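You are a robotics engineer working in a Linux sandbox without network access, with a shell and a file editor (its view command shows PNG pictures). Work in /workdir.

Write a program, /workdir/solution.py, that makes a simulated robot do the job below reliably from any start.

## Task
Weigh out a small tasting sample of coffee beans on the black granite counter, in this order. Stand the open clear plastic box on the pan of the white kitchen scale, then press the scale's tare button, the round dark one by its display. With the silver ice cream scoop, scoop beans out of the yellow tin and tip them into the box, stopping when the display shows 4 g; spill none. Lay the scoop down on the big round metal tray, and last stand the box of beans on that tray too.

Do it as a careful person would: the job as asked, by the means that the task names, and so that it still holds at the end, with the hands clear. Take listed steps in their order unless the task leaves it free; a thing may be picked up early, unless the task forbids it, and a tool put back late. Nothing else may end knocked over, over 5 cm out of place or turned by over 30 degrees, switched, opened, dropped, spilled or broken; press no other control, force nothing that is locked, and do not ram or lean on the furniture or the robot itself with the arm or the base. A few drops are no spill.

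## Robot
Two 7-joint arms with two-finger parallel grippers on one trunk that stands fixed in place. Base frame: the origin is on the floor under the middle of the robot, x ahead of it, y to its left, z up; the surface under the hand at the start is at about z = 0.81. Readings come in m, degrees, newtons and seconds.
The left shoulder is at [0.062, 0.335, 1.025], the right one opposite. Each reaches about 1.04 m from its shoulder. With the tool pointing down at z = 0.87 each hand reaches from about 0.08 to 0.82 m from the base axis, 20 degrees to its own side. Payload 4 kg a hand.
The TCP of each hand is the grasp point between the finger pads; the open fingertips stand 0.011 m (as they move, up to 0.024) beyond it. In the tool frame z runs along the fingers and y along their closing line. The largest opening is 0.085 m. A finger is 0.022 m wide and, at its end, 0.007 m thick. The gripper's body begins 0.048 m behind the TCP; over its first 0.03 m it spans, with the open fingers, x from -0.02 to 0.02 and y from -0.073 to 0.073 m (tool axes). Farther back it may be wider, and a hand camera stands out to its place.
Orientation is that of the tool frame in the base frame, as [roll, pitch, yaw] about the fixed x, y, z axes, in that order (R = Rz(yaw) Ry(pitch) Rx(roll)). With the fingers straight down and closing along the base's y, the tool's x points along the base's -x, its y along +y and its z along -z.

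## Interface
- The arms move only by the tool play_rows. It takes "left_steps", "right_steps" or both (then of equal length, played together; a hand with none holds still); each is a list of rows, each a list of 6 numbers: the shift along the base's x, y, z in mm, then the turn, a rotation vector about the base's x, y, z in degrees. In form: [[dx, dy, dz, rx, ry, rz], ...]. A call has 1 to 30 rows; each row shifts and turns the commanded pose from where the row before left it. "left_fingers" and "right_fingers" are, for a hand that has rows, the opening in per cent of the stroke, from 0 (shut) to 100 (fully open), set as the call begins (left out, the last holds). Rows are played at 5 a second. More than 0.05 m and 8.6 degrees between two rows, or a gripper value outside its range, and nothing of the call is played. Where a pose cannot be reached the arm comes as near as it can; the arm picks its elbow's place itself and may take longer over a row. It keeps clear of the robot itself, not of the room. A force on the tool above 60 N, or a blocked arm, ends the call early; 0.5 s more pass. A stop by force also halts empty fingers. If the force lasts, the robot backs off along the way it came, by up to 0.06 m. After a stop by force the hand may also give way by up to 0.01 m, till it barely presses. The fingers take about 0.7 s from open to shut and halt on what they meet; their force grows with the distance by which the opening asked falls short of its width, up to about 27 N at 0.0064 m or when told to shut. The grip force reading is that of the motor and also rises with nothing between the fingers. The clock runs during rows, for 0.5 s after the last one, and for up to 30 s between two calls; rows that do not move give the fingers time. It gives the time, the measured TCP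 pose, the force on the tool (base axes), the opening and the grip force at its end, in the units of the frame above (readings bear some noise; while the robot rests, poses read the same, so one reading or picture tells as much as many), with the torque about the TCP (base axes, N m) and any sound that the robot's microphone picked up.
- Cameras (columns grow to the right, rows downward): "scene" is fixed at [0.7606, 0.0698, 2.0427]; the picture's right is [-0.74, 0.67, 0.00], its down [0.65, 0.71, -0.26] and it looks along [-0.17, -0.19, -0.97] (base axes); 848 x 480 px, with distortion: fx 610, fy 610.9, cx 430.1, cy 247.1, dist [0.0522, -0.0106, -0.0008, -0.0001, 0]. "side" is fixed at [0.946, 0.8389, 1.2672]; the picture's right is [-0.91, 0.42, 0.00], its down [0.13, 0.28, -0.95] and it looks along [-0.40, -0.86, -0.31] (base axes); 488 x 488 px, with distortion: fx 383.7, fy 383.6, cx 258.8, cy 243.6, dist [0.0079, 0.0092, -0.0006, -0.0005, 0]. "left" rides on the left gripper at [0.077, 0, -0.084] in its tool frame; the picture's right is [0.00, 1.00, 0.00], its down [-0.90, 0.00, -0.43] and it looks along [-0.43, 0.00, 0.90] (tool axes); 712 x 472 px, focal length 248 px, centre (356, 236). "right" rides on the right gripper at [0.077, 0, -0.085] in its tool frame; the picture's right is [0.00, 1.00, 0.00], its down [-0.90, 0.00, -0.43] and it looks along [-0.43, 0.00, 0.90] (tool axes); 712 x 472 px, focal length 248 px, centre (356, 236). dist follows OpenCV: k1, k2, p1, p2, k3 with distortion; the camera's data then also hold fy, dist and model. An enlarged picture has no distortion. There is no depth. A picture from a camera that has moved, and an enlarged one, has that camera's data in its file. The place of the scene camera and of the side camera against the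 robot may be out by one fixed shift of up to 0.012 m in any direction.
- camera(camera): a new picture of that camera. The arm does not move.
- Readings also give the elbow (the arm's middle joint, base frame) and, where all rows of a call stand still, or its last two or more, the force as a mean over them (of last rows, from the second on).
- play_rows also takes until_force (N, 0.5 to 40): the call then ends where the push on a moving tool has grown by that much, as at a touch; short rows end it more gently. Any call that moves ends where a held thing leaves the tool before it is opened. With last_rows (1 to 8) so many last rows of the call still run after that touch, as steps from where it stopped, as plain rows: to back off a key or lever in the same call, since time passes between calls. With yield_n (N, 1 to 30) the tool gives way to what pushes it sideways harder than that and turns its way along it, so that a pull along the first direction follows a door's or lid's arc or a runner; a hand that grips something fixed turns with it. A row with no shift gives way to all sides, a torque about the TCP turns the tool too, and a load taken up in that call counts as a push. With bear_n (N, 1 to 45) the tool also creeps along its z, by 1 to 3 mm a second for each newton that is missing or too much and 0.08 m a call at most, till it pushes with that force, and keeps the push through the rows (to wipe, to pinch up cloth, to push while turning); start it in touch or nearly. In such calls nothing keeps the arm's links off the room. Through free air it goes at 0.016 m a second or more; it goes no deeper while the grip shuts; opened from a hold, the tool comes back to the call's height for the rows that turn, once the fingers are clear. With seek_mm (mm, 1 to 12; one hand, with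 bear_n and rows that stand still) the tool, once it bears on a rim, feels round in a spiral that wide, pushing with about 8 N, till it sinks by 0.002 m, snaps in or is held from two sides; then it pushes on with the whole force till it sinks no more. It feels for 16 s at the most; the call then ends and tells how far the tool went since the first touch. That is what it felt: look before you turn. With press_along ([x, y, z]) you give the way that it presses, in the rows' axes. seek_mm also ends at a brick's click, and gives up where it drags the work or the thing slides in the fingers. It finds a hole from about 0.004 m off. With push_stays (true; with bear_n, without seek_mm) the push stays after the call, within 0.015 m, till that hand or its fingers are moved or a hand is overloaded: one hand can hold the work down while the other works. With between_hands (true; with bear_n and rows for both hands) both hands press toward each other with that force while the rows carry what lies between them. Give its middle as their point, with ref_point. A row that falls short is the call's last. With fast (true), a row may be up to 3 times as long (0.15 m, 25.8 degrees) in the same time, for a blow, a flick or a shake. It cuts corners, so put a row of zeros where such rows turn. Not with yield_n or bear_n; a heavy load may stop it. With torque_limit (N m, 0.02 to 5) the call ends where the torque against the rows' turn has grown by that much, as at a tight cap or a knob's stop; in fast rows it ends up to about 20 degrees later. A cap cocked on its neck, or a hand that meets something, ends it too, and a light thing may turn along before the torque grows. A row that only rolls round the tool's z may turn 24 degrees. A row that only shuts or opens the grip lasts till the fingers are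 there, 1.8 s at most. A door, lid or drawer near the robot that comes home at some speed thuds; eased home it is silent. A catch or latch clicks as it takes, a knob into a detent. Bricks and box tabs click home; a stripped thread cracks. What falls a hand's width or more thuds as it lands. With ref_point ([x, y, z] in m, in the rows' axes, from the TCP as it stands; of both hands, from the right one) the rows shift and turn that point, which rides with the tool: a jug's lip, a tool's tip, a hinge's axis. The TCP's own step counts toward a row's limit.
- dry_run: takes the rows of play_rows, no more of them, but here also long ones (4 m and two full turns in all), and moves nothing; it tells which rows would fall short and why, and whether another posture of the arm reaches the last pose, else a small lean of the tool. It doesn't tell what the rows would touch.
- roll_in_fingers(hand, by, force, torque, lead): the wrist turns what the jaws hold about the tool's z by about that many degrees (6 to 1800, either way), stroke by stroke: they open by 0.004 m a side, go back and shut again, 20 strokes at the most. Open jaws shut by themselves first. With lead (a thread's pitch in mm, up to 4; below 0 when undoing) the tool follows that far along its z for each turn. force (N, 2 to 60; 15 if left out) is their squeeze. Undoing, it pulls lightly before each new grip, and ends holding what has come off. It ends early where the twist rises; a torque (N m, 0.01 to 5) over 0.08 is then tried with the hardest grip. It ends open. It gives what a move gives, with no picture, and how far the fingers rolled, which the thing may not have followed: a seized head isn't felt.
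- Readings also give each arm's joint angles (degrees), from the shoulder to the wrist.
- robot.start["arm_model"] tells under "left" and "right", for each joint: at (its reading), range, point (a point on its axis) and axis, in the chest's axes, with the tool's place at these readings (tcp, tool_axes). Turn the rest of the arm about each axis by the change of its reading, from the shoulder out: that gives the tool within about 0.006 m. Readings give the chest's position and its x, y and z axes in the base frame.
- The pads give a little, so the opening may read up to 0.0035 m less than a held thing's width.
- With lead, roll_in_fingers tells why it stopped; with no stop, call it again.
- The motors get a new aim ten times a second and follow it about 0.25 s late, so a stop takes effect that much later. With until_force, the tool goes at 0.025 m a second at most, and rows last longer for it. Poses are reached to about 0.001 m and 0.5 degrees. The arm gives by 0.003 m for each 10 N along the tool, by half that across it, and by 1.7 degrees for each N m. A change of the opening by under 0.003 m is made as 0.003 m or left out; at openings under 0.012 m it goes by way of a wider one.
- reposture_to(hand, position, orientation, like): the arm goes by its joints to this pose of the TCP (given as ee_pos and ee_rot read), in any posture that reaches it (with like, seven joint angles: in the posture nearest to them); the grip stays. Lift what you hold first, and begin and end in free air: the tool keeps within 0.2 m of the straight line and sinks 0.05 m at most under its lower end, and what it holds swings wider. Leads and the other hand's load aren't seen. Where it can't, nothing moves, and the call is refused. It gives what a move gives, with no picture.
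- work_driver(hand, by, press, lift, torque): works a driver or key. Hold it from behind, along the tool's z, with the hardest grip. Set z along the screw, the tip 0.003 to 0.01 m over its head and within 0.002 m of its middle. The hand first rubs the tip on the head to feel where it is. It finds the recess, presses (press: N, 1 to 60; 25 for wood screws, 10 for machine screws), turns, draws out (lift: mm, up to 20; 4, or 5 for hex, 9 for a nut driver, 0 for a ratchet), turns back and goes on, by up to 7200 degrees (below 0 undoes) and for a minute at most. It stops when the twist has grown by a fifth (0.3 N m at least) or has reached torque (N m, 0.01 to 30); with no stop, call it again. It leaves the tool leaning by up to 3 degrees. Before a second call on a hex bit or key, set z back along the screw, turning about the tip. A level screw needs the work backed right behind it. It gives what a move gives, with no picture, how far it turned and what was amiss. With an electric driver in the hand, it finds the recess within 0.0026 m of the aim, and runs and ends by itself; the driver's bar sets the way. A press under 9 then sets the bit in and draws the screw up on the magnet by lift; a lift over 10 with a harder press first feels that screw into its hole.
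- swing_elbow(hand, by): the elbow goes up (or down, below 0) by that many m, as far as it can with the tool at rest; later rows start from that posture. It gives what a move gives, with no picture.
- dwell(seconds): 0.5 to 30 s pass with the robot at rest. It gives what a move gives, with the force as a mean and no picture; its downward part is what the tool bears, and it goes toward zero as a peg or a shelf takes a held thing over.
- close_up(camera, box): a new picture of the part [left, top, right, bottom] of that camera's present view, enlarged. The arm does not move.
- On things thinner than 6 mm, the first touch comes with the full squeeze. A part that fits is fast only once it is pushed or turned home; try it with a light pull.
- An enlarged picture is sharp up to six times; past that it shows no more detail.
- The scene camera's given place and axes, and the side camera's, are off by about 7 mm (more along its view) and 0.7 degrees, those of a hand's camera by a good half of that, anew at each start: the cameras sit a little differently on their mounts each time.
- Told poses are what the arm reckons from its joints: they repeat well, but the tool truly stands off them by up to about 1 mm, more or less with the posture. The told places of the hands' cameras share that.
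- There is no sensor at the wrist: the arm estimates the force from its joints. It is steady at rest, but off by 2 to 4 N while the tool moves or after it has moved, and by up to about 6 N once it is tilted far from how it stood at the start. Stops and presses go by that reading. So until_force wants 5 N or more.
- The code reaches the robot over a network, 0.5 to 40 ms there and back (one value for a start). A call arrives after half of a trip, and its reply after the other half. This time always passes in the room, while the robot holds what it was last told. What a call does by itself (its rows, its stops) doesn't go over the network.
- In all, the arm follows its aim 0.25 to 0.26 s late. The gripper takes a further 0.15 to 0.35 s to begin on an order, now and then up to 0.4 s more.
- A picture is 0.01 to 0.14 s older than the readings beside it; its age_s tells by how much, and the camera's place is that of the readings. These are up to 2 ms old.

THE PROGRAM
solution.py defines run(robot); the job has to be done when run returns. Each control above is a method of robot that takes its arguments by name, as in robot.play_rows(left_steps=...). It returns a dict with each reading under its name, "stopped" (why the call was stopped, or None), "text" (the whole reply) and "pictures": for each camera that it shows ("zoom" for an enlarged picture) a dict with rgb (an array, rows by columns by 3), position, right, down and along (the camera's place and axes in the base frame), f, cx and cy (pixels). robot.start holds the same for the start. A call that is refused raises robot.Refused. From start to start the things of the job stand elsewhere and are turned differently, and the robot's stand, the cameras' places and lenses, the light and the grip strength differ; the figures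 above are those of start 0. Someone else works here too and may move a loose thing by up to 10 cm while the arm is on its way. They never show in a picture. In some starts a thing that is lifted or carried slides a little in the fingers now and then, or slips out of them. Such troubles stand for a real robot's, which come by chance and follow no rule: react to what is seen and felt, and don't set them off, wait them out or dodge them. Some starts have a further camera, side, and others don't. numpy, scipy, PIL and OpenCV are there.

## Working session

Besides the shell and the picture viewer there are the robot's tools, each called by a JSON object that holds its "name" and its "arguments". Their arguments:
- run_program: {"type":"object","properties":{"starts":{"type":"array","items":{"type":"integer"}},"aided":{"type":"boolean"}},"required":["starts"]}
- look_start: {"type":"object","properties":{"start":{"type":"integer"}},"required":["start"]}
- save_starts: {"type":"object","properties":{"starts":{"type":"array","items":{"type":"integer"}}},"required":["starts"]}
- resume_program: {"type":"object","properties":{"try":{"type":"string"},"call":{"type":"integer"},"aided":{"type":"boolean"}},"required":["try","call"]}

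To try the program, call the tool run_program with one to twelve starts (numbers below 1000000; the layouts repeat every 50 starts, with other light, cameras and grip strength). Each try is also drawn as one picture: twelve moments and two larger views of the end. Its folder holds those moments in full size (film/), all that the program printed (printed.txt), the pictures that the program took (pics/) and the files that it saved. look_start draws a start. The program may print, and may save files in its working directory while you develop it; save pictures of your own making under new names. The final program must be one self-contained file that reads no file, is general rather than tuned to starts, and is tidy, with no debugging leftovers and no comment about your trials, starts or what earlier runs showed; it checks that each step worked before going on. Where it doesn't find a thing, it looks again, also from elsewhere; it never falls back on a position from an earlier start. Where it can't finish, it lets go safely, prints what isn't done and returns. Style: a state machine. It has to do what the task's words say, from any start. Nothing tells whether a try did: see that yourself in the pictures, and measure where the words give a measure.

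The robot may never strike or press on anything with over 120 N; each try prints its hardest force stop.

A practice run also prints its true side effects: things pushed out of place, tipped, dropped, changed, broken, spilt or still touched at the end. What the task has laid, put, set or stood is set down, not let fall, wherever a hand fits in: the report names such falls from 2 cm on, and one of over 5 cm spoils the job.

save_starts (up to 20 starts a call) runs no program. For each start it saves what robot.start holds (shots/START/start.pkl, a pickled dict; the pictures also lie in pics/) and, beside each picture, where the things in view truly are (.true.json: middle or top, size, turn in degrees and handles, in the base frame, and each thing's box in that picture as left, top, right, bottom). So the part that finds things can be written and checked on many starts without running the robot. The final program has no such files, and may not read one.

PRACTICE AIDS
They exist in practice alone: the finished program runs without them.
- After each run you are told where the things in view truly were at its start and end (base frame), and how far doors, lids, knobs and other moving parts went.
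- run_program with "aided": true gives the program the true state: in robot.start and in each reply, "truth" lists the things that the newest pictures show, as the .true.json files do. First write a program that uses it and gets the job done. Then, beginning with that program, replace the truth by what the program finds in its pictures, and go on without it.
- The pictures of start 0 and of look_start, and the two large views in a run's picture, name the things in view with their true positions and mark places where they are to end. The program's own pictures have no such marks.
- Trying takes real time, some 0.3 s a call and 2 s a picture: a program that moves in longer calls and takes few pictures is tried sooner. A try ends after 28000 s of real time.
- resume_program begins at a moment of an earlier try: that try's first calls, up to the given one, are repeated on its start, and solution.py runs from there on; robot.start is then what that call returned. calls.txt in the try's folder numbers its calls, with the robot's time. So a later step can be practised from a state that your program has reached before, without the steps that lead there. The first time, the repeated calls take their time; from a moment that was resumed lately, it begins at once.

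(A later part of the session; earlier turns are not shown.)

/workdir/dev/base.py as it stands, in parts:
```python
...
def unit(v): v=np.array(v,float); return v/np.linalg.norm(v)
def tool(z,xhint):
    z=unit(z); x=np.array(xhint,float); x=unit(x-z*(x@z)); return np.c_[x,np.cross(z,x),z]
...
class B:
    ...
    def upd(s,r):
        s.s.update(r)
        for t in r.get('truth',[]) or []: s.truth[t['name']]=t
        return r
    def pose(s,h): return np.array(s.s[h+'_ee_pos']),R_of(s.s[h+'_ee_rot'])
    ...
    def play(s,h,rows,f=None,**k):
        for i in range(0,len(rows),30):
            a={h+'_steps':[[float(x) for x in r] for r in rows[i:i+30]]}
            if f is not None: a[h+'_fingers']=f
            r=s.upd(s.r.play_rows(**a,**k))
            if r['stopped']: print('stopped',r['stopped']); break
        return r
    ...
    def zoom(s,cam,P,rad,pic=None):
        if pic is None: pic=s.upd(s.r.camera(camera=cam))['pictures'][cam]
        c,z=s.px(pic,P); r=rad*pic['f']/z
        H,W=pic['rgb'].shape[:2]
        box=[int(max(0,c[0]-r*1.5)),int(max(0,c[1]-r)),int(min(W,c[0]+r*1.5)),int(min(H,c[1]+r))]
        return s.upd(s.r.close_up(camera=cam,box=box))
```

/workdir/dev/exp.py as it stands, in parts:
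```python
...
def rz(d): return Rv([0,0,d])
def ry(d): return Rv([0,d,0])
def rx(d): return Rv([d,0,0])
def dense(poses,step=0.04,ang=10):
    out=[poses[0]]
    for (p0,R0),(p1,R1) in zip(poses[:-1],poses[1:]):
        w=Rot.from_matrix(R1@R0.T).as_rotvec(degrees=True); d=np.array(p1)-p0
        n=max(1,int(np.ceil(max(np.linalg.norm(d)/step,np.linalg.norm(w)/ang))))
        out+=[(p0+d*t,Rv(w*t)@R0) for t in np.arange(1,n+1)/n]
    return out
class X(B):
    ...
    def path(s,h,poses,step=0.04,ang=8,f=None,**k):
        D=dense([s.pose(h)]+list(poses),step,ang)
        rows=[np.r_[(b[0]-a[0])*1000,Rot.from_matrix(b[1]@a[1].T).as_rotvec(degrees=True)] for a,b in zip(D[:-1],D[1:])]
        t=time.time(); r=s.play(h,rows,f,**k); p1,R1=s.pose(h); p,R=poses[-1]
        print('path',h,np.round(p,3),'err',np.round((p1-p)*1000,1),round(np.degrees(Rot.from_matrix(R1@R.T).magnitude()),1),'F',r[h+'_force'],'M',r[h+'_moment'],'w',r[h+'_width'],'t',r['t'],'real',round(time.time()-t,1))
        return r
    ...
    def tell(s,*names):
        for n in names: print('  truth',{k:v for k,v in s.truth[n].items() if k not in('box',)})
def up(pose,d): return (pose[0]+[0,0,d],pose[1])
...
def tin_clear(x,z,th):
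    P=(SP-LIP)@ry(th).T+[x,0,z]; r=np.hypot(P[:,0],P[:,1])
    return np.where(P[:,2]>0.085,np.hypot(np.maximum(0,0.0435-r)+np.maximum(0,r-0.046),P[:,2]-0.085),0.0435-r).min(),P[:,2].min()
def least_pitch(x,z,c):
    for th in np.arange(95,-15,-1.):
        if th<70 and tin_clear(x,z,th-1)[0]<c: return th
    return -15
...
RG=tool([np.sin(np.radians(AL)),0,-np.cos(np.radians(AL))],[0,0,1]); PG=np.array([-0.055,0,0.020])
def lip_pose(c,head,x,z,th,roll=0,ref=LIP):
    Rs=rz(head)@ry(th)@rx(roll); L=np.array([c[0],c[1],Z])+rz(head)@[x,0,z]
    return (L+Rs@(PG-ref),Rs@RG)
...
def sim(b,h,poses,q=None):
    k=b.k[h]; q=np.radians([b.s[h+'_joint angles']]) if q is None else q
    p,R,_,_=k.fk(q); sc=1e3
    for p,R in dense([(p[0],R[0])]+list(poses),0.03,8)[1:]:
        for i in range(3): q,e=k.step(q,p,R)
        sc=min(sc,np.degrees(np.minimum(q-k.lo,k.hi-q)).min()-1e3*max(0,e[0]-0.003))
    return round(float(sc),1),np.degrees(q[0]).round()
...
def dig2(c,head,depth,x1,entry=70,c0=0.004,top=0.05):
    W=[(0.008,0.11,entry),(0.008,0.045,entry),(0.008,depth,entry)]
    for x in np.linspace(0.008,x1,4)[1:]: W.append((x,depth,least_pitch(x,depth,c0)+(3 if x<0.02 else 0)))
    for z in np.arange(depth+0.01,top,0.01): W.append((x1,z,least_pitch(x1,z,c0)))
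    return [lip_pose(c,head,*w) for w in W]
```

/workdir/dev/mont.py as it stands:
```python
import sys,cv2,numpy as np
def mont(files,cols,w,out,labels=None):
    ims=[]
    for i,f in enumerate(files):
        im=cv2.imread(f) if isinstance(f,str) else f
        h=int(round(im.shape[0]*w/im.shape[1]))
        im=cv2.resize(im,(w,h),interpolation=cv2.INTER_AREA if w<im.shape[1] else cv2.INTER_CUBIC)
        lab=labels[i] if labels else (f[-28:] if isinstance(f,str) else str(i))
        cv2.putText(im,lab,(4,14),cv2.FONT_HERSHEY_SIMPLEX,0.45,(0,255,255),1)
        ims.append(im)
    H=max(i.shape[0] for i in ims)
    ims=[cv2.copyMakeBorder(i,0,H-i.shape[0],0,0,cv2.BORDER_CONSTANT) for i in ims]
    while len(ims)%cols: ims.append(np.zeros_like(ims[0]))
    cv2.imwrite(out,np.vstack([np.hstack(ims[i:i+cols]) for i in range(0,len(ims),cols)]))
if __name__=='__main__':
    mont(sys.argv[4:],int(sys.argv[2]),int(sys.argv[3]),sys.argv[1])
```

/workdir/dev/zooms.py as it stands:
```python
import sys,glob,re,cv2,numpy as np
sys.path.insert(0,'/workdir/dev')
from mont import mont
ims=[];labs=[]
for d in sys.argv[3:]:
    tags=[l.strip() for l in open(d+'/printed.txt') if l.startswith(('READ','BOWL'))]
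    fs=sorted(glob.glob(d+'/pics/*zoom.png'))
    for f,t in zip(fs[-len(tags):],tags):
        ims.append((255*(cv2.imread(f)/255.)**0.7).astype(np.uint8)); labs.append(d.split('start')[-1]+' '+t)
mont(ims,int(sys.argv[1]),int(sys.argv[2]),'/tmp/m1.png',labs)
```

View /tmp/m1.png

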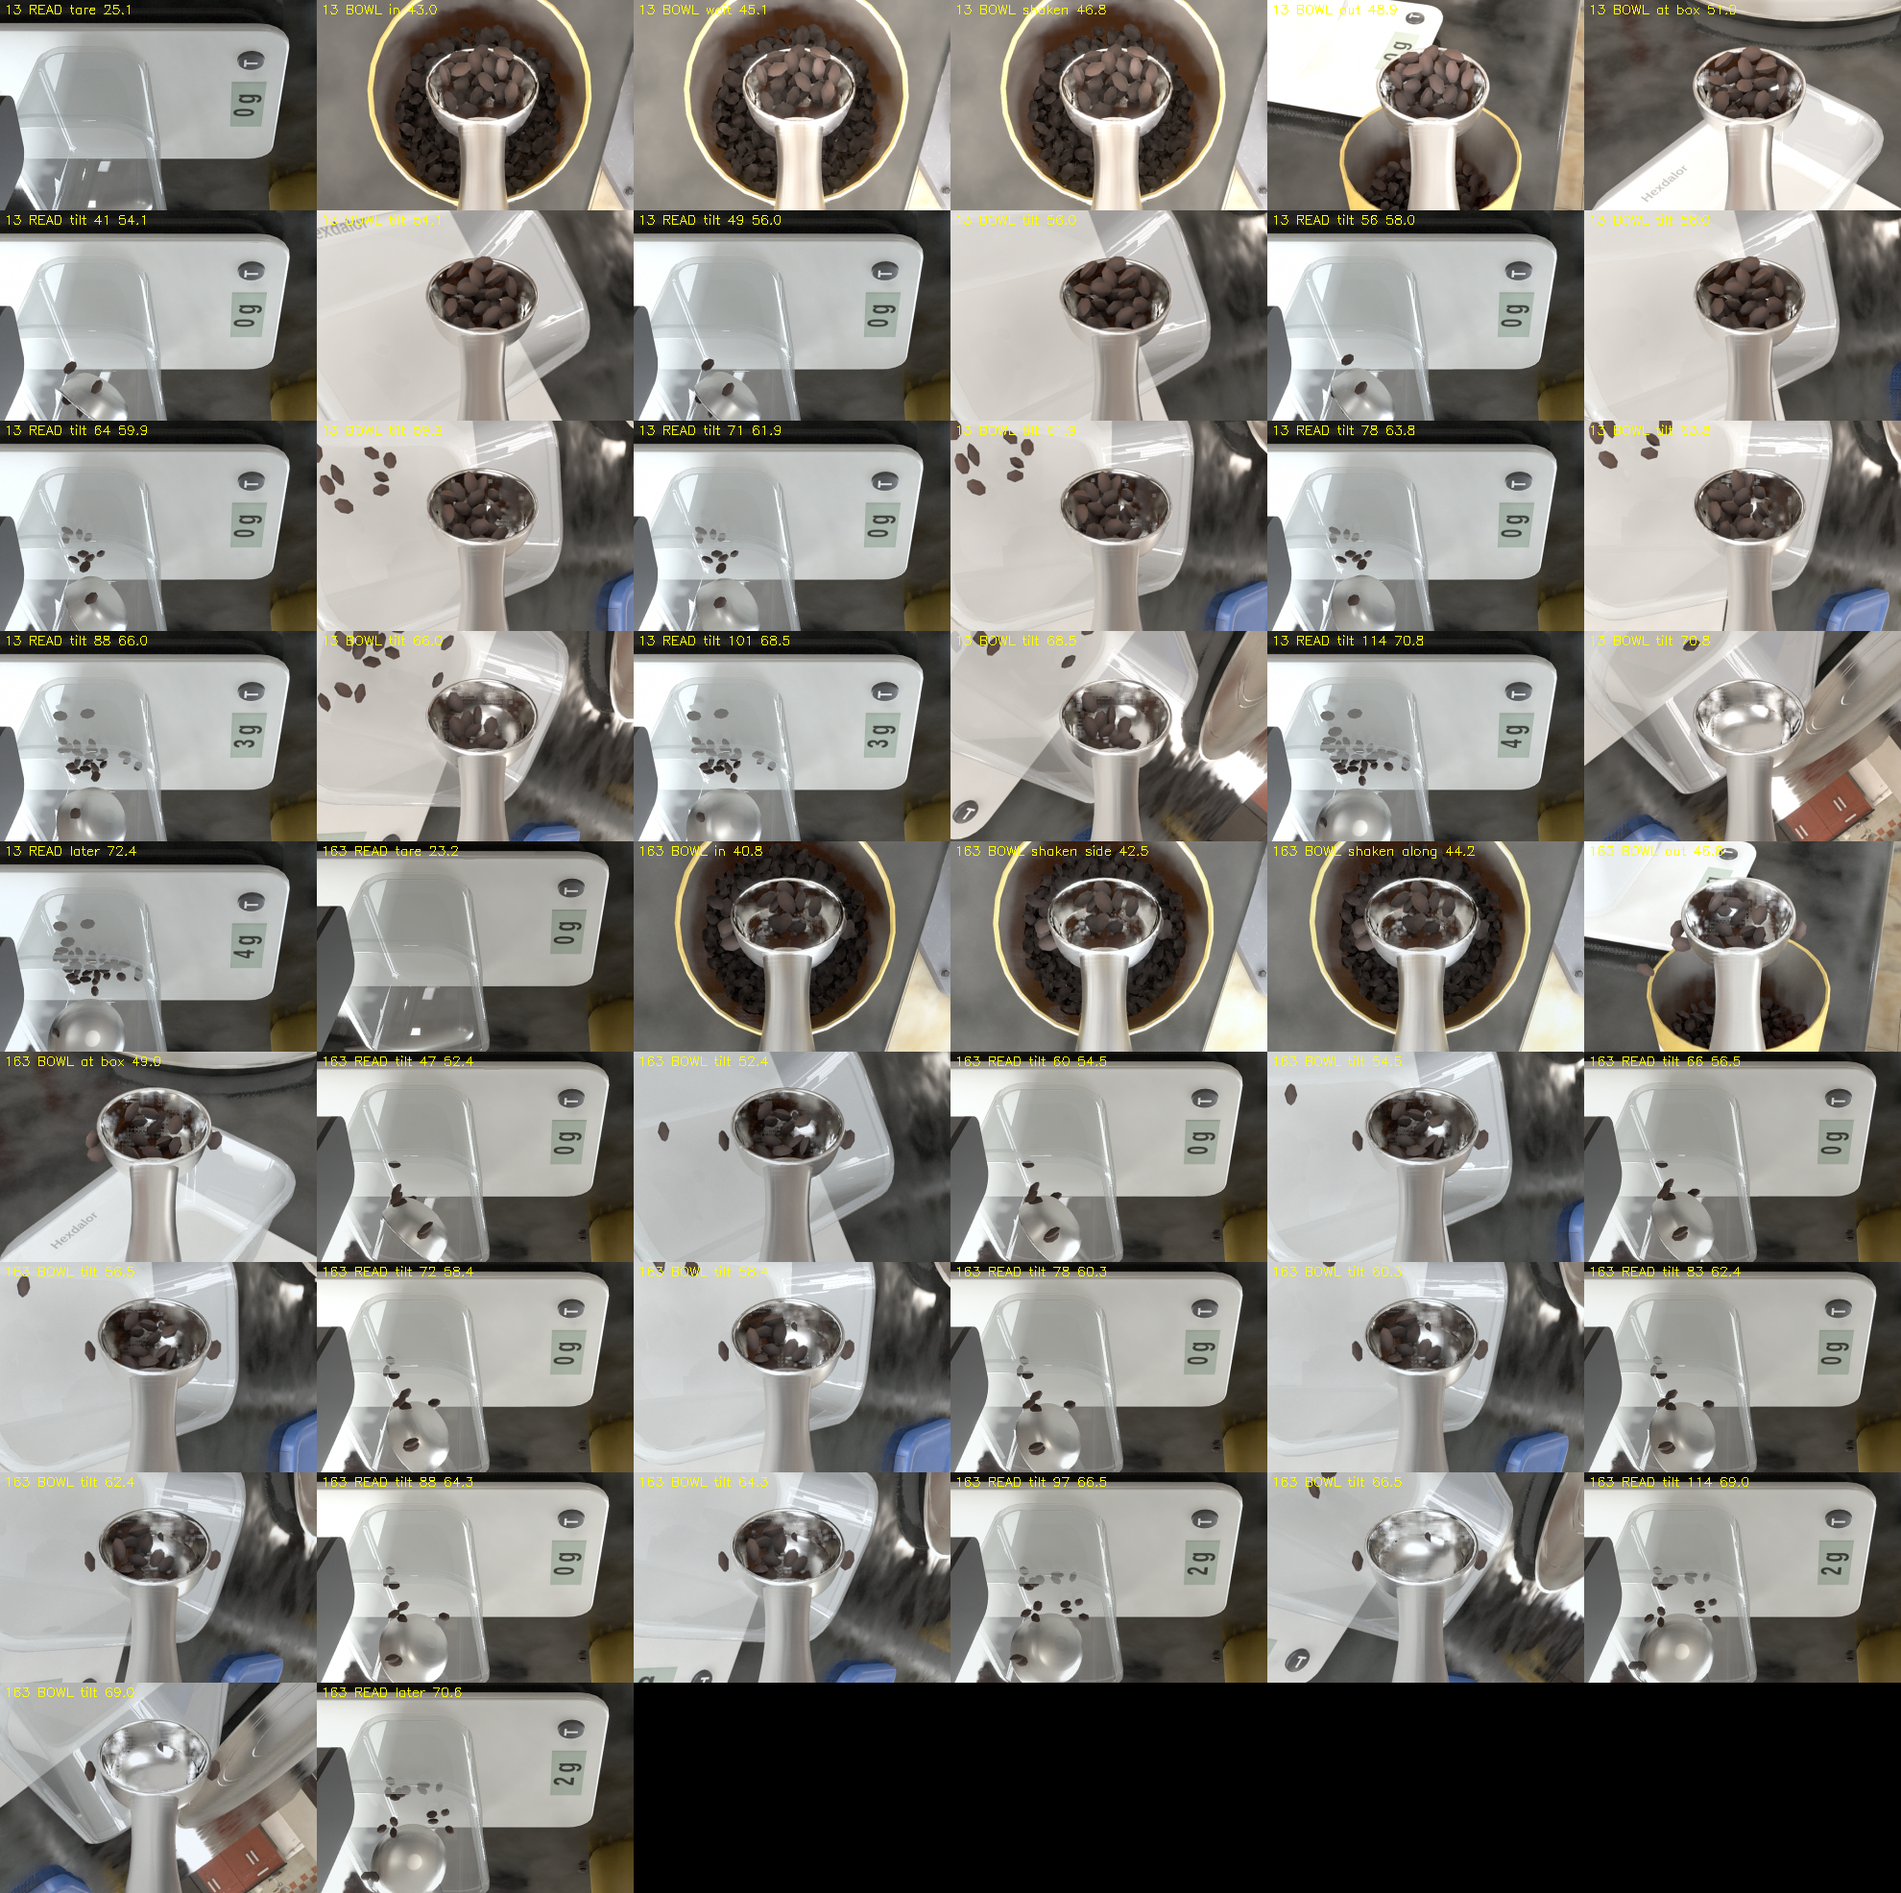

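```bash
cd /workdir; cat > solution.py <<'EOF'
import sys; sys.path.insert(0,'/workdir/dev')
from exp import *
import builtins
def run(robot):
    V=(int(os.getcwd().split('start')[-1])//50)%4
    b=X(robot); T=b.truth
    def cen(n): return np.array(T[n]['centre'])
    pan=np.array(T['kitchen scale pan']['top']); btn=np.array(T['kitchen scale tare button']['handles'][0])
    def bg(c,yaw,z,s):
        R=rz(yaw); return (np.array([c[0],c[1],z+0.061-0.008])+R@[0,0.042,0],R@rx(-7)@tool([0,0,-1],[s,0,0]))
    t=(btn+[0,0,0.024],tool([0,0,-1],[0,-1,0])); view=(pan+[0.037,-0.15,0.15],tool([0.0,0,-1],[-1,0,0]))
    b.path('left',[(np.array([0.52,0.38,1.1]),tool([0,0,-1],[-0.2,-1,0]))],step=0.12,ang=20,fast=True)
    dy,y2,s=0,90,1; d=bg(pan,y2,0.828,s)
    for k in range(3):
        g=bg(cen('food box'),T['food box']['yaw']+dy,Z,s); c0=cen('food box')
        b.path('right',[up(g,0.06)],f=40,step=0.1,ang=20,fast=True)
        if np.linalg.norm(cen('food box')-c0)<0.003: break
    b.path('right',[g]); b.play('right',[[0]*6],0)
    b.path('right',[up(g,0.06),up(d,0.04),up(d,0.005),d])
    b.play('right',[[0]*6],40); b.path('right',[up(d,0.08),up(t,0.13)])
    b.path('right',[up(t,0.002)],f=0)
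    b.path('right',[up(t,-0.008)],step=0.002,until_force=8)
    b.path('right',[up(t,0.13),view],step=0.1,ang=20,fast=True)
    pic=robot.camera(camera='right')['pictures']['right']
    def read(tag): print('READ',tag,b.s['t']); b.zoom('right',pan+[-0.02,0,0.02],0.085,pic)
    def bowl(tag):
        print('BOWL',tag,b.s['t']); b.upd(robot.close_up(camera='left',box=[281,105,431,205]))
    for k in range(3):
        sp=cen('ice cream scoop'); Rs=rz(T['ice cream scoop']['yaw']); g=(np.array([sp[0],sp[1],Z])+Rs@PG,Rs@RG)
        b.path('left',[up(g,0.14)],f=60,step=0.1,ang=20,fast=True)
        if np.linalg.norm(cen('ice cream scoop')-sp)<0.003: break
    b.path('left',[up(g,0.02),g]); b.play('left',[[0]*6],0); b.path('left',[up(g,0.15)],f=0)
    CP=38
    def roll_for(tilt): return np.degrees(np.arccos(np.cos(np.radians(tilt))/np.cos(np.radians(CP))))
    def P(h2,ro,z=0.065,dy=0.015): return lip_pose(pan+[0,dy,0],h2,0,z,CP,ro,BOWL)
    C=[]
    for h in (-90,-75,-60):
        for h2 in (-70,-55,-40):
            D=dig2(cen('coffee bean tin'),h,0.02,0.035)
            C.append((sim(b,'left',[D[0],D[-1],lip_pose(cen('coffee bean tin'),h,0.024,0.13,CP)]+[P(h2,ro) for ro in (0,60,115)])[0],h,h2))
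    print(sorted(C)[-4:]); _,h,h2=max(C)
    def L(x,z,th,ro=0): return lip_pose(cen('coffee bean tin'),h,x,z,th,ro)
    def shake(n,v,**k):
        v=np.array(v,float); b.play('left',[np.r_[v,0,0,0],np.r_[-v,0,0,0]]*n,**k)
    def dig(depth,x1):
        D=dig2(cen('coffee bean tin'),h,depth,x1)
        b.path('left',[L(0.008,0.13,70)],step=0.1,ang=15,fast=True); b.path('left',D[1:2]); b.path('left',D[2:]+[L(0.03,0.065,CP)],step=0.012,ang=5)
        bowl('dug'); shake(2,[0,0,25]); bowl('shaken')
        b.path('left',[L(0.024,0.13,CP),P(h2,0,0.15),P(h2,0,0.09),P(h2,0)]); bowl('at box')
    def pulse(tilt,kind,A):
        p0,R0=b.pose('left'); p,R=P(h2,roll_for(tilt)); D=dense([(p0,R0),(p,R)],0.04,8)
        if kind=='lin':
            w=(R@RG.T)[:,2]; d=unit([0.3*w[0],w[1],0])*A/1000
            if A: D+=[(p+d,R),(p,R)]
        else: D+=[P(h2,roll_for(tilt)+A),(p,R)]
        rows=[np.r_[(c[0]-a[0])*1000,Rot.from_matrix(c[1]@a[1].T).as_rotvec(degrees=True)] for a,c in zip(D[:-1],D[1:])]
        b.play('left',rows,fast=True)
    kinds=[[('lin',0),('lin',30)],[('lin',20),('rot',12)],[('lin',40),('lin',40)],[('rot',24),('rot',24)]][V]
    for k,(kind,A) in enumerate(kinds):
        dig(0.019,0.035)
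        for tilt in np.arange(CP+0.5,96,2.5):
            pulse(tilt,kind,A); read('%s%d tilt %.1f'%(kind,A,tilt))
        b.path('left',[P(h2,115)]); read('empty'); bowl('empty')
        b.path('left',[P(h2,0),P(h2,-80)],step=0.1,ang=20,fast=True); read('under')
        if k==1:
            shake(3,[0,0,70],fast=True); read('under shaken'); bowl('shaken')
            b.upd(robot.dwell(seconds=8)); read('under waited')
        b.path('left',[P(h2,0),P(h2,0,0.15)],step=0.1,ang=20,fast=True)
        if k==0: b.path('left',[L(0.024,0.13,CP)])
    b.tell('coffee bean tin','food box','ice cream scoop')
EOF
python3 - <<'EOF'
import sys; sys.path.insert(0,'/workdir/dev')
from exp import *
for x,z in ((0.03,0.065),(0.035,0.019),(0.03,0.055),(0.024,0.1)): print(x,z,least_pitch(x,z,0.004),tin_clear(x,z,38))
print((rz(-55)@ry(38)@rx(60))[:,2])
EOF
```

```text
0.03 0.065 29.0 (np.float64(0.013486127135507859), np.float64(0.05548248448323738))
0.035 0.019 52.0 (np.float64(-0.03678931073606667), np.float64(0.009482484483237373))
0.03 0.055 36.0 (np.float64(0.007590705208757679), np.float64(0.04548248448323737))
0.024 0.1 3.0 (np.float64(0.024601829200285086), np.float64(0.09048248448323738))
[-0.5328 -0.7489  0.394 ]
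```

{"name": "run_program", "arguments": {"starts": [213,263,313,363], "aided": true}}

```text
start 213: the program ran to its end; ended at 133 s after 141 calls; force stops 0; side effects: ice cream scoop is still touched; picture: runs/013_start213/film.png
truly, at the start (base frame, m): food box middle [0.498, -0.069, 0.84], turned 177.0 degrees; kitchen scale pan top [0.638, 0.094, 0.828], turned -90.0 degrees; kitchen scale tare button middle [0.534, 0.039, 0.829], slid to -0.0 (shut 0.0, open 0.002); ice cream scoop middle [0.709, 0.317, 0.823], turned 21.0 degrees; coffee bean tin middle [0.459, 0.279, 0.852], turned 180.0 degrees; serving tray middle [0.875, -0.297, 0.819], turned 44.0 degrees; lid middle [0.48, -0.306, 0.818], turned -90.0 degrees; kitchen scale middle [0.62, 0.094, 0.819], turned -90.0 degrees
truly, at the end (base frame, m): food box middle [0.637, 0.094, 0.858], turned 90.0 degrees; kitchen scale pan top [0.638, 0.094, 0.828], turned -90.0 degrees; kitchen scale tare button middle [0.534, 0.039, 0.829], slid to -0.0 (shut 0.0, open 0.002); ice cream scoop middle [0.601, 0.161, 0.994], turned -55.0 degrees; coffee bean tin middle [0.456, 0.272, 0.852], turned 179.0 degrees; serving tray middle [0.875, -0.297, 0.819], turned 44.0 degrees; kitchen scale middle [0.62, 0.094, 0.819], turned -90.0 degrees; lid middle [0.48, -0.306, 0.818], turned -90.0 degrees
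truly, parts that move: kitchen scale tare button slides from 0 (shut) to 2 (open) mm: -0 at the start, -0 to 1.5 on the way, -0 at the end
y 65.3
path left [0.58  0.191 0.953] err [-0.4  0.4  0.9] 0.3 F [2.2, 2.5, -1.4] M [-0.05, 0.34, -0.16] w 0.0269 t 69.5 real 23.0
READ under 69.5
path left [0.58  0.191 1.037] err [-0.4 -0.8 -0.7] 0.2 F [0.5, 0.2, -0.3] M [0.07, 0.23, -0.05] w 0.0269 t 71.2 real 11.7
path left [0.457 0.373 1.032] err [0.2 0.8 0.3] 0.3 F [1.5, 0.7, 0.2] M [-0.03, 0.26, 0.04] w 0.0269 t 73.0 real 11.8
path left [0.457 0.322 1.082] err [ 0.1 -0.4  0.6] 0.3 F [1.0, 1.7, -1.2] M [-0.26, 0.27, 0.07] w 0.0269 t 74.2 real 10.4
path left [0.457 0.322 0.997] err [ 0.4  0.  -0.9] 0.3 F [0.8, 1.1, -0.3] M [-0.2, 0.21, 0.23] w 0.0269 t 75.4 real 6.3
path left [0.457 0.367 0.967] err [-0.9 -0.   0.2] 0.4 F [1.0, 1.2, -1.3] M [0.02, 0.22, 0.01] w 0.0269 t 78.9 real 39.7
BOWL dug 78.9
BOWL shaken 80.3
path left [0.58  0.191 0.952] err [ 0.1 -0.1 -0.7] 0.2 F [0.9, 1.6, 0.4] M [-0.05, 0.23, 0.04] w 0.0269 t 83.1 real 19.9
BOWL at box 83.1
READ lin30 tilt 38.5 84.4
READ lin30 tilt 41.0 86.6
READ lin30 tilt 43.5 87.8
READ lin30 tilt 46.0 89.7
READ lin30 tilt 48.5 91.0
READ lin30 tilt 51.0 92.4
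READ lin30 tilt 53.5 93.7
READ lin30 tilt 56.0 95.0
READ lin30 tilt 58.5 96.4
READ lin30 tilt 61.0 97.7
READ lin30 tilt 63.5 99.1
READ lin30 tilt 66.0 100.4
READ lin30 tilt 68.5 101.7
READ lin30 tilt 71.0 102.9
READ lin30 tilt 73.5 104.1
READ lin30 tilt 76.0 105.3
READ lin30 tilt 78.5 106.5
READ lin30 tilt 81.0 107.8
READ lin30 tilt 83.5 109.1
READ lin30 tilt 86.0 110.5
READ lin30 tilt 88.5 111.6
READ lin30 tilt 91.0 113.6
READ lin30 tilt 93.5 114.8
path left [0.581 0.191 0.954] err [-0.6 -0.8 -0.4] 0.5 F [-0.2, 1.6, -0.4] M [0.34, 0.25, -0.08] w 0.0269 t 116.0 real 6.0
READ empty 116.0
BOWL empty 116.0
path left [0.58  0.191 0.953] err [ 0.5 -0.4  0.3] 0.4 F [1.9, 2.3, -0.5] M [-0.04, 0.17, -0.05] w 0.0269 t 120.3 real 23.0
READ under 120.3
READ under shaken 122.9
BOWL shaken 122.9
READ under waited 131.5
path left [0.58  0.191 1.037] err [-0.   0.  -0.1] 0.3 F [0.1, 0.8, 0.2] M [0.08, 0.06, 0.0] w 0.0269 t 133.3 real 9.8
  truth {'name': 'coffee bean tin', 'centre': [0.456, 0.272, 0.852], 'size': [0.09, 0.09, 0.085], 'yaw': 179.0, 'tilt': 0, 'foot_top_z': [0.81, 0.895]}
  truth {'name': 'food box', 'centre': [0.637, 0.094, 0.858], 'size': [0.162, 0.09, 0.061], 'yaw': 90.0, 'tilt': 0, 'foot_top_z': [0.828, 0.889]}
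  truth {'name': 'ice cream scoop', 'centre': [0.601, 0.161, 0.994], 'size': [0.19, 0.048, 0.026], 'yaw': -55.0, 'tilt': 41, 'foot_top_z': [0.922, 1.066], 'handles': [[0.583, 0.187, 1.021]]}

start 263: the program ran to its end; ended at 137 s after 141 calls; force stops 0; side effects: ice cream scoop is still touched; something was spilt; picture: runs/013_start263/film.png
truly, at the start (base frame, m): food box middle [0.498, -0.069, 0.84], turned 177.0 degrees; kitchen scale pan top [0.638, 0.094, 0.828], turned -90.0 degrees; kitchen scale tare button middle [0.534, 0.039, 0.829], slid to -0.0 (shut 0.0, open 0.002); ice cream scoop middle [0.709, 0.317, 0.823], turned 21.0 degrees; coffee bean tin middle [0.459, 0.279, 0.852], turned 180.0 degrees; serving tray middle [0.875, -0.297, 0.819], turned 44.0 degrees; lid middle [0.48, -0.306, 0.818], turned -90.0 degrees; kitchen scale middle [0.62, 0.094, 0.819], turned -90.0 degrees
truly, at the end (base frame, m): food box middle [0.631, 0.099, 0.858], turned 94.0 degrees; kitchen scale pan top [0.638, 0.094, 0.828], turned -90.0 degrees; kitchen scale tare button middle [0.534, 0.039, 0.829], slid to -0.0 (shut 0.0, open 0.002); ice cream scoop middle [0.598, 0.165, 0.988], turned -55.0 degrees; coffee bean tin middle [0.457, 0.294, 0.852], turned 179.0 degrees; serving tray middle [0.875, -0.297, 0.819], turned 44.0 degrees; kitchen scale middle [0.62, 0.094, 0.819], turned -90.0 degrees; lid middle [0.48, -0.306, 0.818], turned -90.0 degrees
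truly, parts that move: kitchen scale tare button slides from 0 (shut) to 2 (open) mm: -0 at the start, -0 to 1.4 on the way, -0 at the end
mpty 72.5
path left [0.58  0.191 0.953] err [0.6 1.2 0.8] 0.3 F [2.4, 0.3, 0.9] M [0.27, 0.29, -0.22] w 0.0267 t 76.4 real 40.0
READ under 76.4
path left [0.58  0.191 1.037] err [-0.8 -0.6 -0.5] 0.4 F [0.3, 0.5, -0.5] M [0.08, 0.37, -0.06] w 0.0267 t 78.0 real 13.1
path left [0.457 0.376 1.032] err [-0.6 -0.4 -0.6] 0.8 F [2.0, -1.4, 0.8] M [0.58, 0.35, -0.07] w 0.0267 t 79.8 real 8.7
path left [0.457 0.325 1.082] err [1.6 0.6 0.6] 0.2 F [0.0, 0.0, -1.7] M [-0.09, 0.21, -0.02] w 0.0267 t 81.2 real 8.2
path left [0.457 0.325 0.997] err [-0.4 -0.5 -0.2] 0.1 F [-0.3, 0.4, -0.4] M [-0.12, 0.05, 0.23] w 0.0267 t 82.3 real 7.7
path left [0.458 0.378 0.967] err [-0.5  0.3  0.1] 0.4 F [1.1, 0.5, -1.3] M [0.05, 0.14, 0.01] w 0.0267 t 85.8 real 31.6
BOWL dug 85.8
BOWL shaken 87.2
path left [0.58  0.191 0.952] err [ 0.3 -1.5  0.1] 0.2 F [0.1, -1.3, 2.2] M [0.3, -0.06, 0.23] w 0.0267 t 90.0 real 22.5
BOWL at box 90.0
READ rot12 tilt 38.5 91.2
READ rot12 tilt 41.0 92.5
READ rot12 tilt 43.5 93.7
READ rot12 tilt 46.0 95.0
READ rot12 tilt 48.5 96.3
READ rot12 tilt 51.0 97.5
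READ rot12 tilt 53.5 99.0
READ rot12 tilt 56.0 100.5
READ rot12 tilt 58.5 101.9
READ rot12 tilt 61.0 103.2
READ rot12 tilt 63.5 104.5
READ rot12 tilt 66.0 105.8
READ rot12 tilt 68.5 107.0
READ rot12 tilt 71.0 108.2
READ rot12 tilt 73.5 109.5
READ rot12 tilt 76.0 110.7
READ rot12 tilt 78.5 111.9
READ rot12 tilt 81.0 113.1
READ rot12 tilt 83.5 114.3
READ rot12 tilt 86.0 115.7
READ rot12 tilt 88.5 116.8
READ rot12 tilt 91.0 118.1
READ rot12 tilt 93.5 119.3
path left [0.581 0.191 0.954] err [0.2 0.2 0.2] 0.3 F [-0.2, 0.8, 0.3] M [-0.07, 0.43, -0.17] w 0.0267 t 120.4 real 8.2
READ empty 120.4
BOWL empty 120.4
path left [0.58  0.191 0.953] err [0.7 0.8 0.2] 0.3 F [2.3, -0.3, 0.4] M [0.34, 0.48, -0.25] w 0.0267 t 124.4 real 32.9
READ under 124.4
READ under shaken 126.3
BOWL shaken 126.3
READ under waited 134.9
path left [0.58  0.191 1.037] err [-0.  -0.3  0.1] 0.2 F [1.2, -0.1, 0.3] M [0.16, 0.42, -0.01] w 0.0267 t 136.6 real 10.0
  truth {'name': 'coffee bean tin', 'centre': [0.457, 0.294, 0.852], 'size': [0.09, 0.09, 0.085], 'yaw': 179.0, 'tilt': 0, 'foot_top_z': [0.81, 0.895]}
  truth {'name': 'food box', 'centre': [0.631, 0.099, 0.858], 'size': [0.162, 0.09, 0.061], 'yaw': 94.0, 'tilt': 0, 'foot_top_z': [0.828, 0.889]}
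  truth {'name': 'ice cream scoop', 'centre': [0.598, 0.165, 0.988], 'size': [0.19, 0.048, 0.026], 'yaw': -56.0, 'tilt': 48, 'foot_top_z': [0.909, 1.067], 'handles': [[0.582, 0.189, 1.02]]}

start 313: the program ran to its end; ended at 147 s after 141 calls; force stops 0; side effects: none; picture: runs/013_start313/film.png
truly, at the start (base frame, m): food box middle [0.498, -0.069, 0.84], turned 177.0 degrees; kitchen scale pan top [0.638, 0.094, 0.828], turned -90.0 degrees; kitchen scale tare button middle [0.534, 0.039, 0.829], slid to -0.0 (shut 0.0, open 0.002); ice cream scoop middle [0.709, 0.317, 0.823], turned 21.0 degrees; coffee bean tin middle [0.459, 0.279, 0.852], turned 180.0 degrees; serving tray middle [0.875, -0.297, 0.819], turned 44.0 degrees; lid middle [0.48, -0.306, 0.818], turned -90.0 degrees; kitchen scale middle [0.62, 0.094, 0.819], turned -90.0 degrees
truly, at the end (base frame, m): food box middle [0.637, 0.094, 0.858], turned 90.0 degrees; kitchen scale pan top [0.638, 0.094, 0.828], turned -90.0 degrees; kitchen scale tare button middle [0.534, 0.039, 0.829], slid to -0.0 (shut 0.0, open 0.002); ice cream scoop middle [0.698, 0.315, 0.823], turned 20.0 degrees; coffee bean tin middle [0.457, 0.281, 0.852], turned 179.0 degrees; serving tray middle [0.875, -0.297, 0.819], turned 44.0 degrees; kitchen scale middle [0.62, 0.094, 0.819], turned -90.0 degrees; lid middle [0.48, -0.306, 0.818], turned -90.0 degrees
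truly, parts that move: kitchen scale tare button slides from 0 (shut) to 2 (open) mm: -0 at the start, -0 to 1.5 on the way, -0 at the end
BOWL empty 77.2
path left [0.58  0.191 0.953] err [-0.4 -0.2  0.3] 0.4 F [-2.1, -1.8, 1.4] M [0.17, -0.26, 0.21] w 0.0 t 81.5 real 17.6
READ under 81.5
path left [0.58  0.191 1.037] err [-0.1  0.6  0.5] 0.2 F [-1.1, -0.6, -0.4] M [-0.17, -0.06, 0.16] w 0.0 t 83.3 real 7.2
path left [0.457 0.377 1.032] err [ 0.4  0.3 -0.6] 0.3 F [-1.6, -1.3, 0.1] M [-0.01, -0.09, 0.11] w 0.0 t 85.8 real 12.8
path left [0.457 0.326 1.082] err [-0.1 -0.1  0.4] 0.3 F [-0.6, 0.5, 1.4] M [-0.24, -0.1, 0.05] w 0.0 t 87.8 real 11.4
path left [0.457 0.326 0.997] err [-0.5  0.3 -0.5] 0.4 F [-1.7, -0.9, 0.1] M [0.0, -0.13, -0.02] w 0.0 t 89.1 real 7.9
path left [0.457 0.371 0.967] err [0.6 0.2 0.7] 0.1 F [-0.3, -1.4, -1.0] M [0.05, 0.03, 0.09] w 0.0 t 92.7 real 18.2
BOWL dug 92.7
BOWL shaken 94.0
path left [0.58  0.191 0.952] err [-0.5  0.5 -0.2] 0.3 F [-1.2, -1.2, 1.0] M [0.11, -0.21, 0.09] w 0.0 t 96.8 real 18.6
BOWL at box 96.8
READ lin40 tilt 38.5 98.1
READ lin40 tilt 41.0 99.7
READ lin40 tilt 43.5 100.8
READ lin40 tilt 46.0 102.0
READ lin40 tilt 48.5 103.2
READ lin40 tilt 51.0 104.4
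READ lin40 tilt 53.5 105.6
READ lin40 tilt 56.0 106.7
READ lin40 tilt 58.5 108.8
READ lin40 tilt 61.0 110.2
READ lin40 tilt 63.5 112.2
READ lin40 tilt 66.0 113.6
READ lin40 tilt 68.5 115.6
READ lin40 tilt 71.0 117.0
READ lin40 tilt 73.5 118.3
READ lin40 tilt 76.0 119.6
READ lin40 tilt 78.5 121.0
READ lin40 tilt 81.0 122.3
READ lin40 tilt 83.5 124.2
READ lin40 tilt 86.0 125.4
READ lin40 tilt 88.5 126.6
READ lin40 tilt 91.0 127.8
READ lin40 tilt 93.5 128.9
path left [0.581 0.191 0.954] err [-0.5  0.6  0.2] 0.3 F [-2.3, -3.3, 3.7] M [0.36, 0.42, 0.48] w 0.0 t 130.2 real 6.7
READ empty 130.2
BOWL empty 130.2
path left [0.58  0.191 0.953] err [ 0.3 -0.9 -1.5] 0.2 F [-1.8, -1.2, 1.3] M [0.16, -0.22, 0.19] w 0.0 t 134.4 real 18.1
READ under 134.4
READ under shaken 136.4
BOWL shaken 136.4
READ under waited 145.0
path left [0.58  0.191 1.037] err [ 0.1 -0.3  1.1] 0.3 F [-1.4, -1.4, 0.5] M [0.23, -0.02, 0.17] w 0.0 t 146.7 real 6.0
  truth {'name': 'coffee bean tin', 'centre': [0.457, 0.281, 0.852], 'size': [0.09, 0.09, 0.085], 'yaw': 179.0, 'tilt': 0, 'foot_top_z': [0.81, 0.895]}
  truth {'name': 'food box', 'centre': [0.637, 0.094, 0.858], 'size': [0.162, 0.09, 0.061], 'yaw': 90.0, 'tilt': 0, 'foot_top_z': [0.828, 0.889]}
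  truth {'name': 'ice cream scoop', 'centre': [0.698, 0.315, 0.823], 'size': [0.19, 0.048, 0.026], 'yaw': 20.0, 'tilt': 1, 'foot_top_z': [0.809, 0.836], 'handles': [[0.658, 0.301, 0.823]]}

start 363: the program ran to its end; ended at 159 s after 141 calls; force stops 0; side effects: none; picture: runs/013_start363/film.png
truly, at the start (base frame, m): food box middle [0.498, -0.069, 0.84], turned 177.0 degrees; kitchen scale pan top [0.638, 0.094, 0.828], turned -90.0 degrees; kitchen scale tare button middle [0.534, 0.039, 0.829], slid to -0.0 (shut 0.0, open 0.002); ice cream scoop middle [0.709, 0.317, 0.823], turned 21.0 degrees; coffee bean tin middle [0.459, 0.279, 0.852], turned 180.0 degrees; serving tray middle [0.875, -0.297, 0.819], turned 44.0 degrees; lid middle [0.48, -0.306, 0.818], turned -90.0 degrees; kitchen scale middle [0.62, 0.094, 0.819], turned -90.0 degrees
truly, at the end (base frame, m): food box middle [0.637, 0.093, 0.858], turned 91.0 degrees; kitchen scale pan top [0.638, 0.094, 0.828], turned -90.0 degrees; kitchen scale tare button middle [0.534, 0.039, 0.829], slid to -0.0 (shut 0.0, open 0.002); ice cream scoop middle [0.665, 0.293, 0.823], turned 25.0 degrees; coffee bean tin middle [0.458, 0.279, 0.852], turned 179.0 degrees; serving tray middle [0.875, -0.297, 0.819], turned 44.0 degrees; kitchen scale middle [0.62, 0.094, 0.819], turned -90.0 degrees; lid middle [0.48, -0.306, 0.818], turned -90.0 degrees
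truly, parts that move: kitchen scale tare button slides from 0 (shut) to 2 (open) mm: -0 at the start, -0 to 1.5 on the way, -0 at the end
ty 83.2
BOWL empty 83.2
path left [0.58  0.191 0.953] err [ 1.  -0.   0.8] 0.4 F [0.4, 0.0, 1.3] M [0.42, 0.1, 0.02] w 0.0 t 87.2 real 27.9
READ under 87.2
path left [0.58  0.191 1.037] err [-0.6  0.5 -0.9] 0.5 F [-0.2, -1.3, -0.1] M [0.29, -0.03, -0.02] w 0.0 t 89.0 real 11.8
path left [0.458 0.375 1.032] err [ 0.4  0.3 -0.1] 0.2 F [0.4, -1.5, -0.4] M [0.41, -0.05, 0.05] w 0.0 t 90.7 real 13.3
path left [0.458 0.324 1.082] err [0.2 0.3 0.4] 0.4 F [1.0, -0.2, -0.5] M [0.02, 0.11, -0.02] w 0.0 t 92.0 real 7.4
path left [0.458 0.324 0.997] err [-0.5 -0.7 -0.9] 0.3 F [0.8, -0.8, -0.4] M [0.09, 0.15, 0.01] w 0.0 t 93.1 real 12.1
path left [0.458 0.369 0.967] err [ 0.1 -0.6  0.3] 0.4 F [0.7, -0.5, 0.4] M [0.13, 0.09, -0.08] w 0.0 t 96.7 real 28.9
BOWL dug 96.7
BOWL shaken 98.0
path left [0.58  0.191 0.952] err [ 0.9 -0.4 -0.4] 0.3 F [-0.7, -1.2, 0.4] M [0.2, -0.17, 0.05] w 0.0 t 100.8 real 19.6
BOWL at box 100.8
READ rot24 tilt 38.5 102.3
READ rot24 tilt 41.0 104.2
READ rot24 tilt 43.5 105.9
READ rot24 tilt 46.0 107.7
READ rot24 tilt 48.5 109.6
READ rot24 tilt 51.0 111.5
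READ rot24 tilt 53.5 113.2
READ rot24 tilt 56.0 115.0
READ rot24 tilt 58.5 116.8
READ rot24 tilt 61.0 118.6
READ rot24 tilt 63.5 120.4
READ rot24 tilt 66.0 122.1
READ rot24 tilt 68.5 124.0
READ rot24 tilt 71.0 125.7
READ rot24 tilt 73.5 127.6
READ rot24 tilt 76.0 129.3
READ rot24 tilt 78.5 130.9
READ rot24 tilt 81.0 132.6
READ rot24 tilt 83.5 134.2
READ rot24 tilt 86.0 135.8
READ rot24 tilt 88.5 137.6
READ rot24 tilt 91.0 139.2
READ rot24 tilt 93.5 140.8
path left [0.581 0.191 0.954] err [ 0.  -0.4  0.1] 0.2 F [-1.9, -0.8, 0.6] M [0.14, -0.07, 0.09] w 0.0 t 141.9 real 7.8
READ empty 141.9
BOWL empty 141.9
path left [0.58  0.191 0.953] err [0.1 0.6 0.7] 0.2 F [-1.3, -0.7, 0.3] M [0.23, -0.03, 0.3] w 0.0 t 145.8 real 25.3
READ under 145.8
READ under shaken 148.4
BOWL shaken 148.4
READ under waited 157.0
path left [0.58  0.191 1.037] err [-0.  -0.1  0.5] 0.2 F [0.1, 0.0, 0.8] M [0.08, 0.05, 0.0] w 0.0 t 158.8 real 11.9
  truth {'name': 'coffee bean tin', 'centre': [0.458, 0.279, 0.852], 'size': [0.09, 0.09, 0.085], 'yaw': 179.0, 'tilt': 0, 'foot_top_z': [0.81, 0.895]}
  truth {'name': 'food box', 'centre': [0.637, 0.093, 0.858], 'size': [0.162, 0.09, 0.061], 'yaw': 91.0, 'tilt': 0, 'foot_top_z': [0.828, 0.889]}
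  truth {'name': 'ice cream scoop', 'centre': [0.665, 0.293, 0.823], 'size': [0.19, 0.048, 0.026], 'yaw': 25.0, 'tilt': 1, 'foot_top_z': [0.809, 0.836], 'handles': [[0.626, 0.275, 0.823]]}
```

```bash
cd /workdir; for s in 313 363 263; do echo == $s; sed -n '1,16p' runs/013_start$s/printed.txt | cut -c1-170 | tail -9; sed -n 10,20p runs/013_start$s/calls.txt | cut -c1-250; done; python3 dev/zooms.py 9 220 runs/013_start213
```

```text
== 313
path right [0.534 0.039 0.847] err [0.5 0.1 6. ] 0.3 F [1.0, -1.6, 1.9] M [0.16, 0.12, 0.19] w 0.0 t 20.0 real 9.2
path right [ 0.675 -0.056  0.978] err [-20.2  13.2   0.6] 12.8 F [-1.0, -0.1, -3.0] M [-0.09, 0.0, 0.06] w 0.0 t 23.2 real 13.7
path left [0.658 0.297 0.97 ] err [-0.5  0.9  0.9] 0.2 F [-1.7, -1.6, 1.6] M [-0.02, -0.02, -0.07] w 0.0512 t 26.1 real 14.7
path left [0.658 0.297 0.83 ] err [ 1.4 -1.4  1.1] 0.8 F [-0.5, -4.1, 8.1] M [-0.28, 1.01, 0.41] w 0.0515 t 27.6 real 8.1
stopped stopped in row 4 (left hand): the held thing left the tool; the commanded pose is now the measured one
path left [0.658 0.297 0.98 ] err [-0.2 -1.5 -4. ] 0.3 F [-1.2, -1.6, 2.5] M [-0.24, 0.13, -0.12] w 0.0 t 30.4 real 11.9
[(-4.3, -75, -55), (-3.3, -75, -40), (-2.3, -60, -40), (5.2, -90, -55)]
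path left [0.457 0.326 1.082] err [-0.1  0.5 -0.3] 0.1 F [-2.0, -0.2, 1.0] M [-0.24, -0.33, -0.14] w 0.0 t 34.3 real 13.7
path left [0.457 0.326 0.997] err [ 0.3  0.4 -0. ] 0.1 F [0.3, -0.8, 1.0] M [-0.19, 0.1, 0.04] w 0.0 t 35.6 real 5.4
10 23.2 s play_rows
11 23.2 s camera
12 26.1 s play_rows
13 27.6 s play_rows
14 28.9 s play_rows
15 30.4 s play_rows
16 34.3 s play_rows
17 35.6 s play_rows
18 39.1 s play_rows
19 39.1 s close_up
20 40.5 s play_rows
== 363
path right [0.534 0.039 0.847] err [ 0.1 -0.3  5.9] 0.1 F [1.3, -1.4, 3.9] M [0.12, 0.31, 0.06] w 0.0 t 19.1 real 7.2
path right [ 0.675 -0.056  0.978] err [-19.6  14.    0.5] 12.8 F [1.8, 0.8, 0.6] M [-0.16, 0.25, 0.08] w 0.0 t 22.3 real 15.8
path left [0.658 0.297 0.97 ] err [ 0.2 -1.  -0.4] 0.2 F [-1.6, -0.9, -1.5] M [0.07, -0.3, -0.2] w 0.0511 t 25.4 real 15.7
path left [0.658 0.297 0.83 ] err [-0.2 -0.2  0.1] 0.9 F [-0.3, -0.6, 2.5] M [-0.12, 0.43, 0.04] w 0.0511 t 26.7 real 7.8
stopped stopped in row 4 (left hand): the held thing left the tool; the commanded pose is now the measured one
path left [0.658 0.297 0.98 ] err [-1.2 -0.2 -1.5] 0.7 F [0.1, -0.7, -0.3] M [0.09, -0.17, -0.18] w 0.0 t 29.8 real 11.4
[(-4.3, -90, -40), (-2.3, -75, -40), (-1.3, -60, -40), (5.3, -90, -55)]
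path left [0.458 0.324 1.082] err [-1.1  0.5  0.3] 0.3 F [0.6, -0.3, 0.2] M [0.13, 0.22, 0.03] w 0.0 t 33.0 real 17.0
path left [0.458 0.324 0.997] err [ 1.1 -0.3 -0.5] 0.4 F [0.7, 0.2, 0.0] M [-0.03, 0.13, 0.05] w 0.0 t 34.1 real 5.5
10 22.3 s play_rows
11 22.4 s camera
12 25.4 s play_rows
13 26.7 s play_rows
14 28.3 s play_rows
15 29.8 s play_rows
16 33.0 s play_rows
17 34.1 s play_rows
18 37.6 s play_rows
19 37.7 s close_up
20 39.0 s play_rows
== 263
path right [0.534 0.039 0.847] err [0.7 0.2 6.6] 0.2 F [-0.3, -1.3, 2.5] M [-0.05, -0.04, 0.17] w 0.0 t 19.4 real 7.0
path right [ 0.675 -0.056  0.978] err [-20.2  13.2   0.2] 12.9 F [-0.1, -0.1, -0.9] M [-0.02, -0.11, 0.04] w 0.0 t 22.6 real 15.0
path left [0.658 0.297 0.97 ] err [-0.5  0.7  0.2] 0.2 F [0.3, 0.1, 0.7] M [-0.22, 0.21, 0.09] w 0.0512 t 25.6 real 15.5
path left [0.658 0.297 0.83 ] err [ 0.5 -0.9 -0. ] 0.8 F [1.4, -1.3, 4.0] M [-0.15, 0.56, 0.32] w 0.0512 t 27.3 real 8.5
path left [0.658 0.297 0.98 ] err [-1.   0.8 -1.3] 0.2 F [-0.5, -0.3, 0.4] M [-0.02, 0.21, -0.11] w 0.0267 t 30.4 real 12.6
[(-5.2, -90, -40), (-3.4, -75, -40), (-2.4, -60, -40), (5.2, -90, -55)]
path left [0.458 0.325 1.082] err [0.5 0.9 0.9] 0.4 F [0.1, -1.0, -0.7] M [0.14, 0.31, 0.05] w 0.0267 t 33.4 real 10.6
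path left [0.458 0.325 0.997] err [-0.3  0.1 -0.8] 0.3 F [-0.9, -0.7, 0.3] M [0.05, 0.12, 0.16] w 0.0267 t 34.5 real 5.9
path left [0.458 0.37  0.967] err [ 0.  -0.7  0.5] 0.3 F [1.3, -0.2, 0.0] M [0.11, 0.16, -0.11] w 0.0267 t 38.0 real 22.6
10 22.6 s play_rows
11 22.6 s camera
12 25.6 s play_rows
13 27.3 s play_rows
14 29.0 s play_rows
15 30.4 s play_rows
16 33.4 s play_rows
17 34.5 s play_rows
18 38.0 s play_rows
19 38.1 s close_up
20 39.4 s play_rows
```

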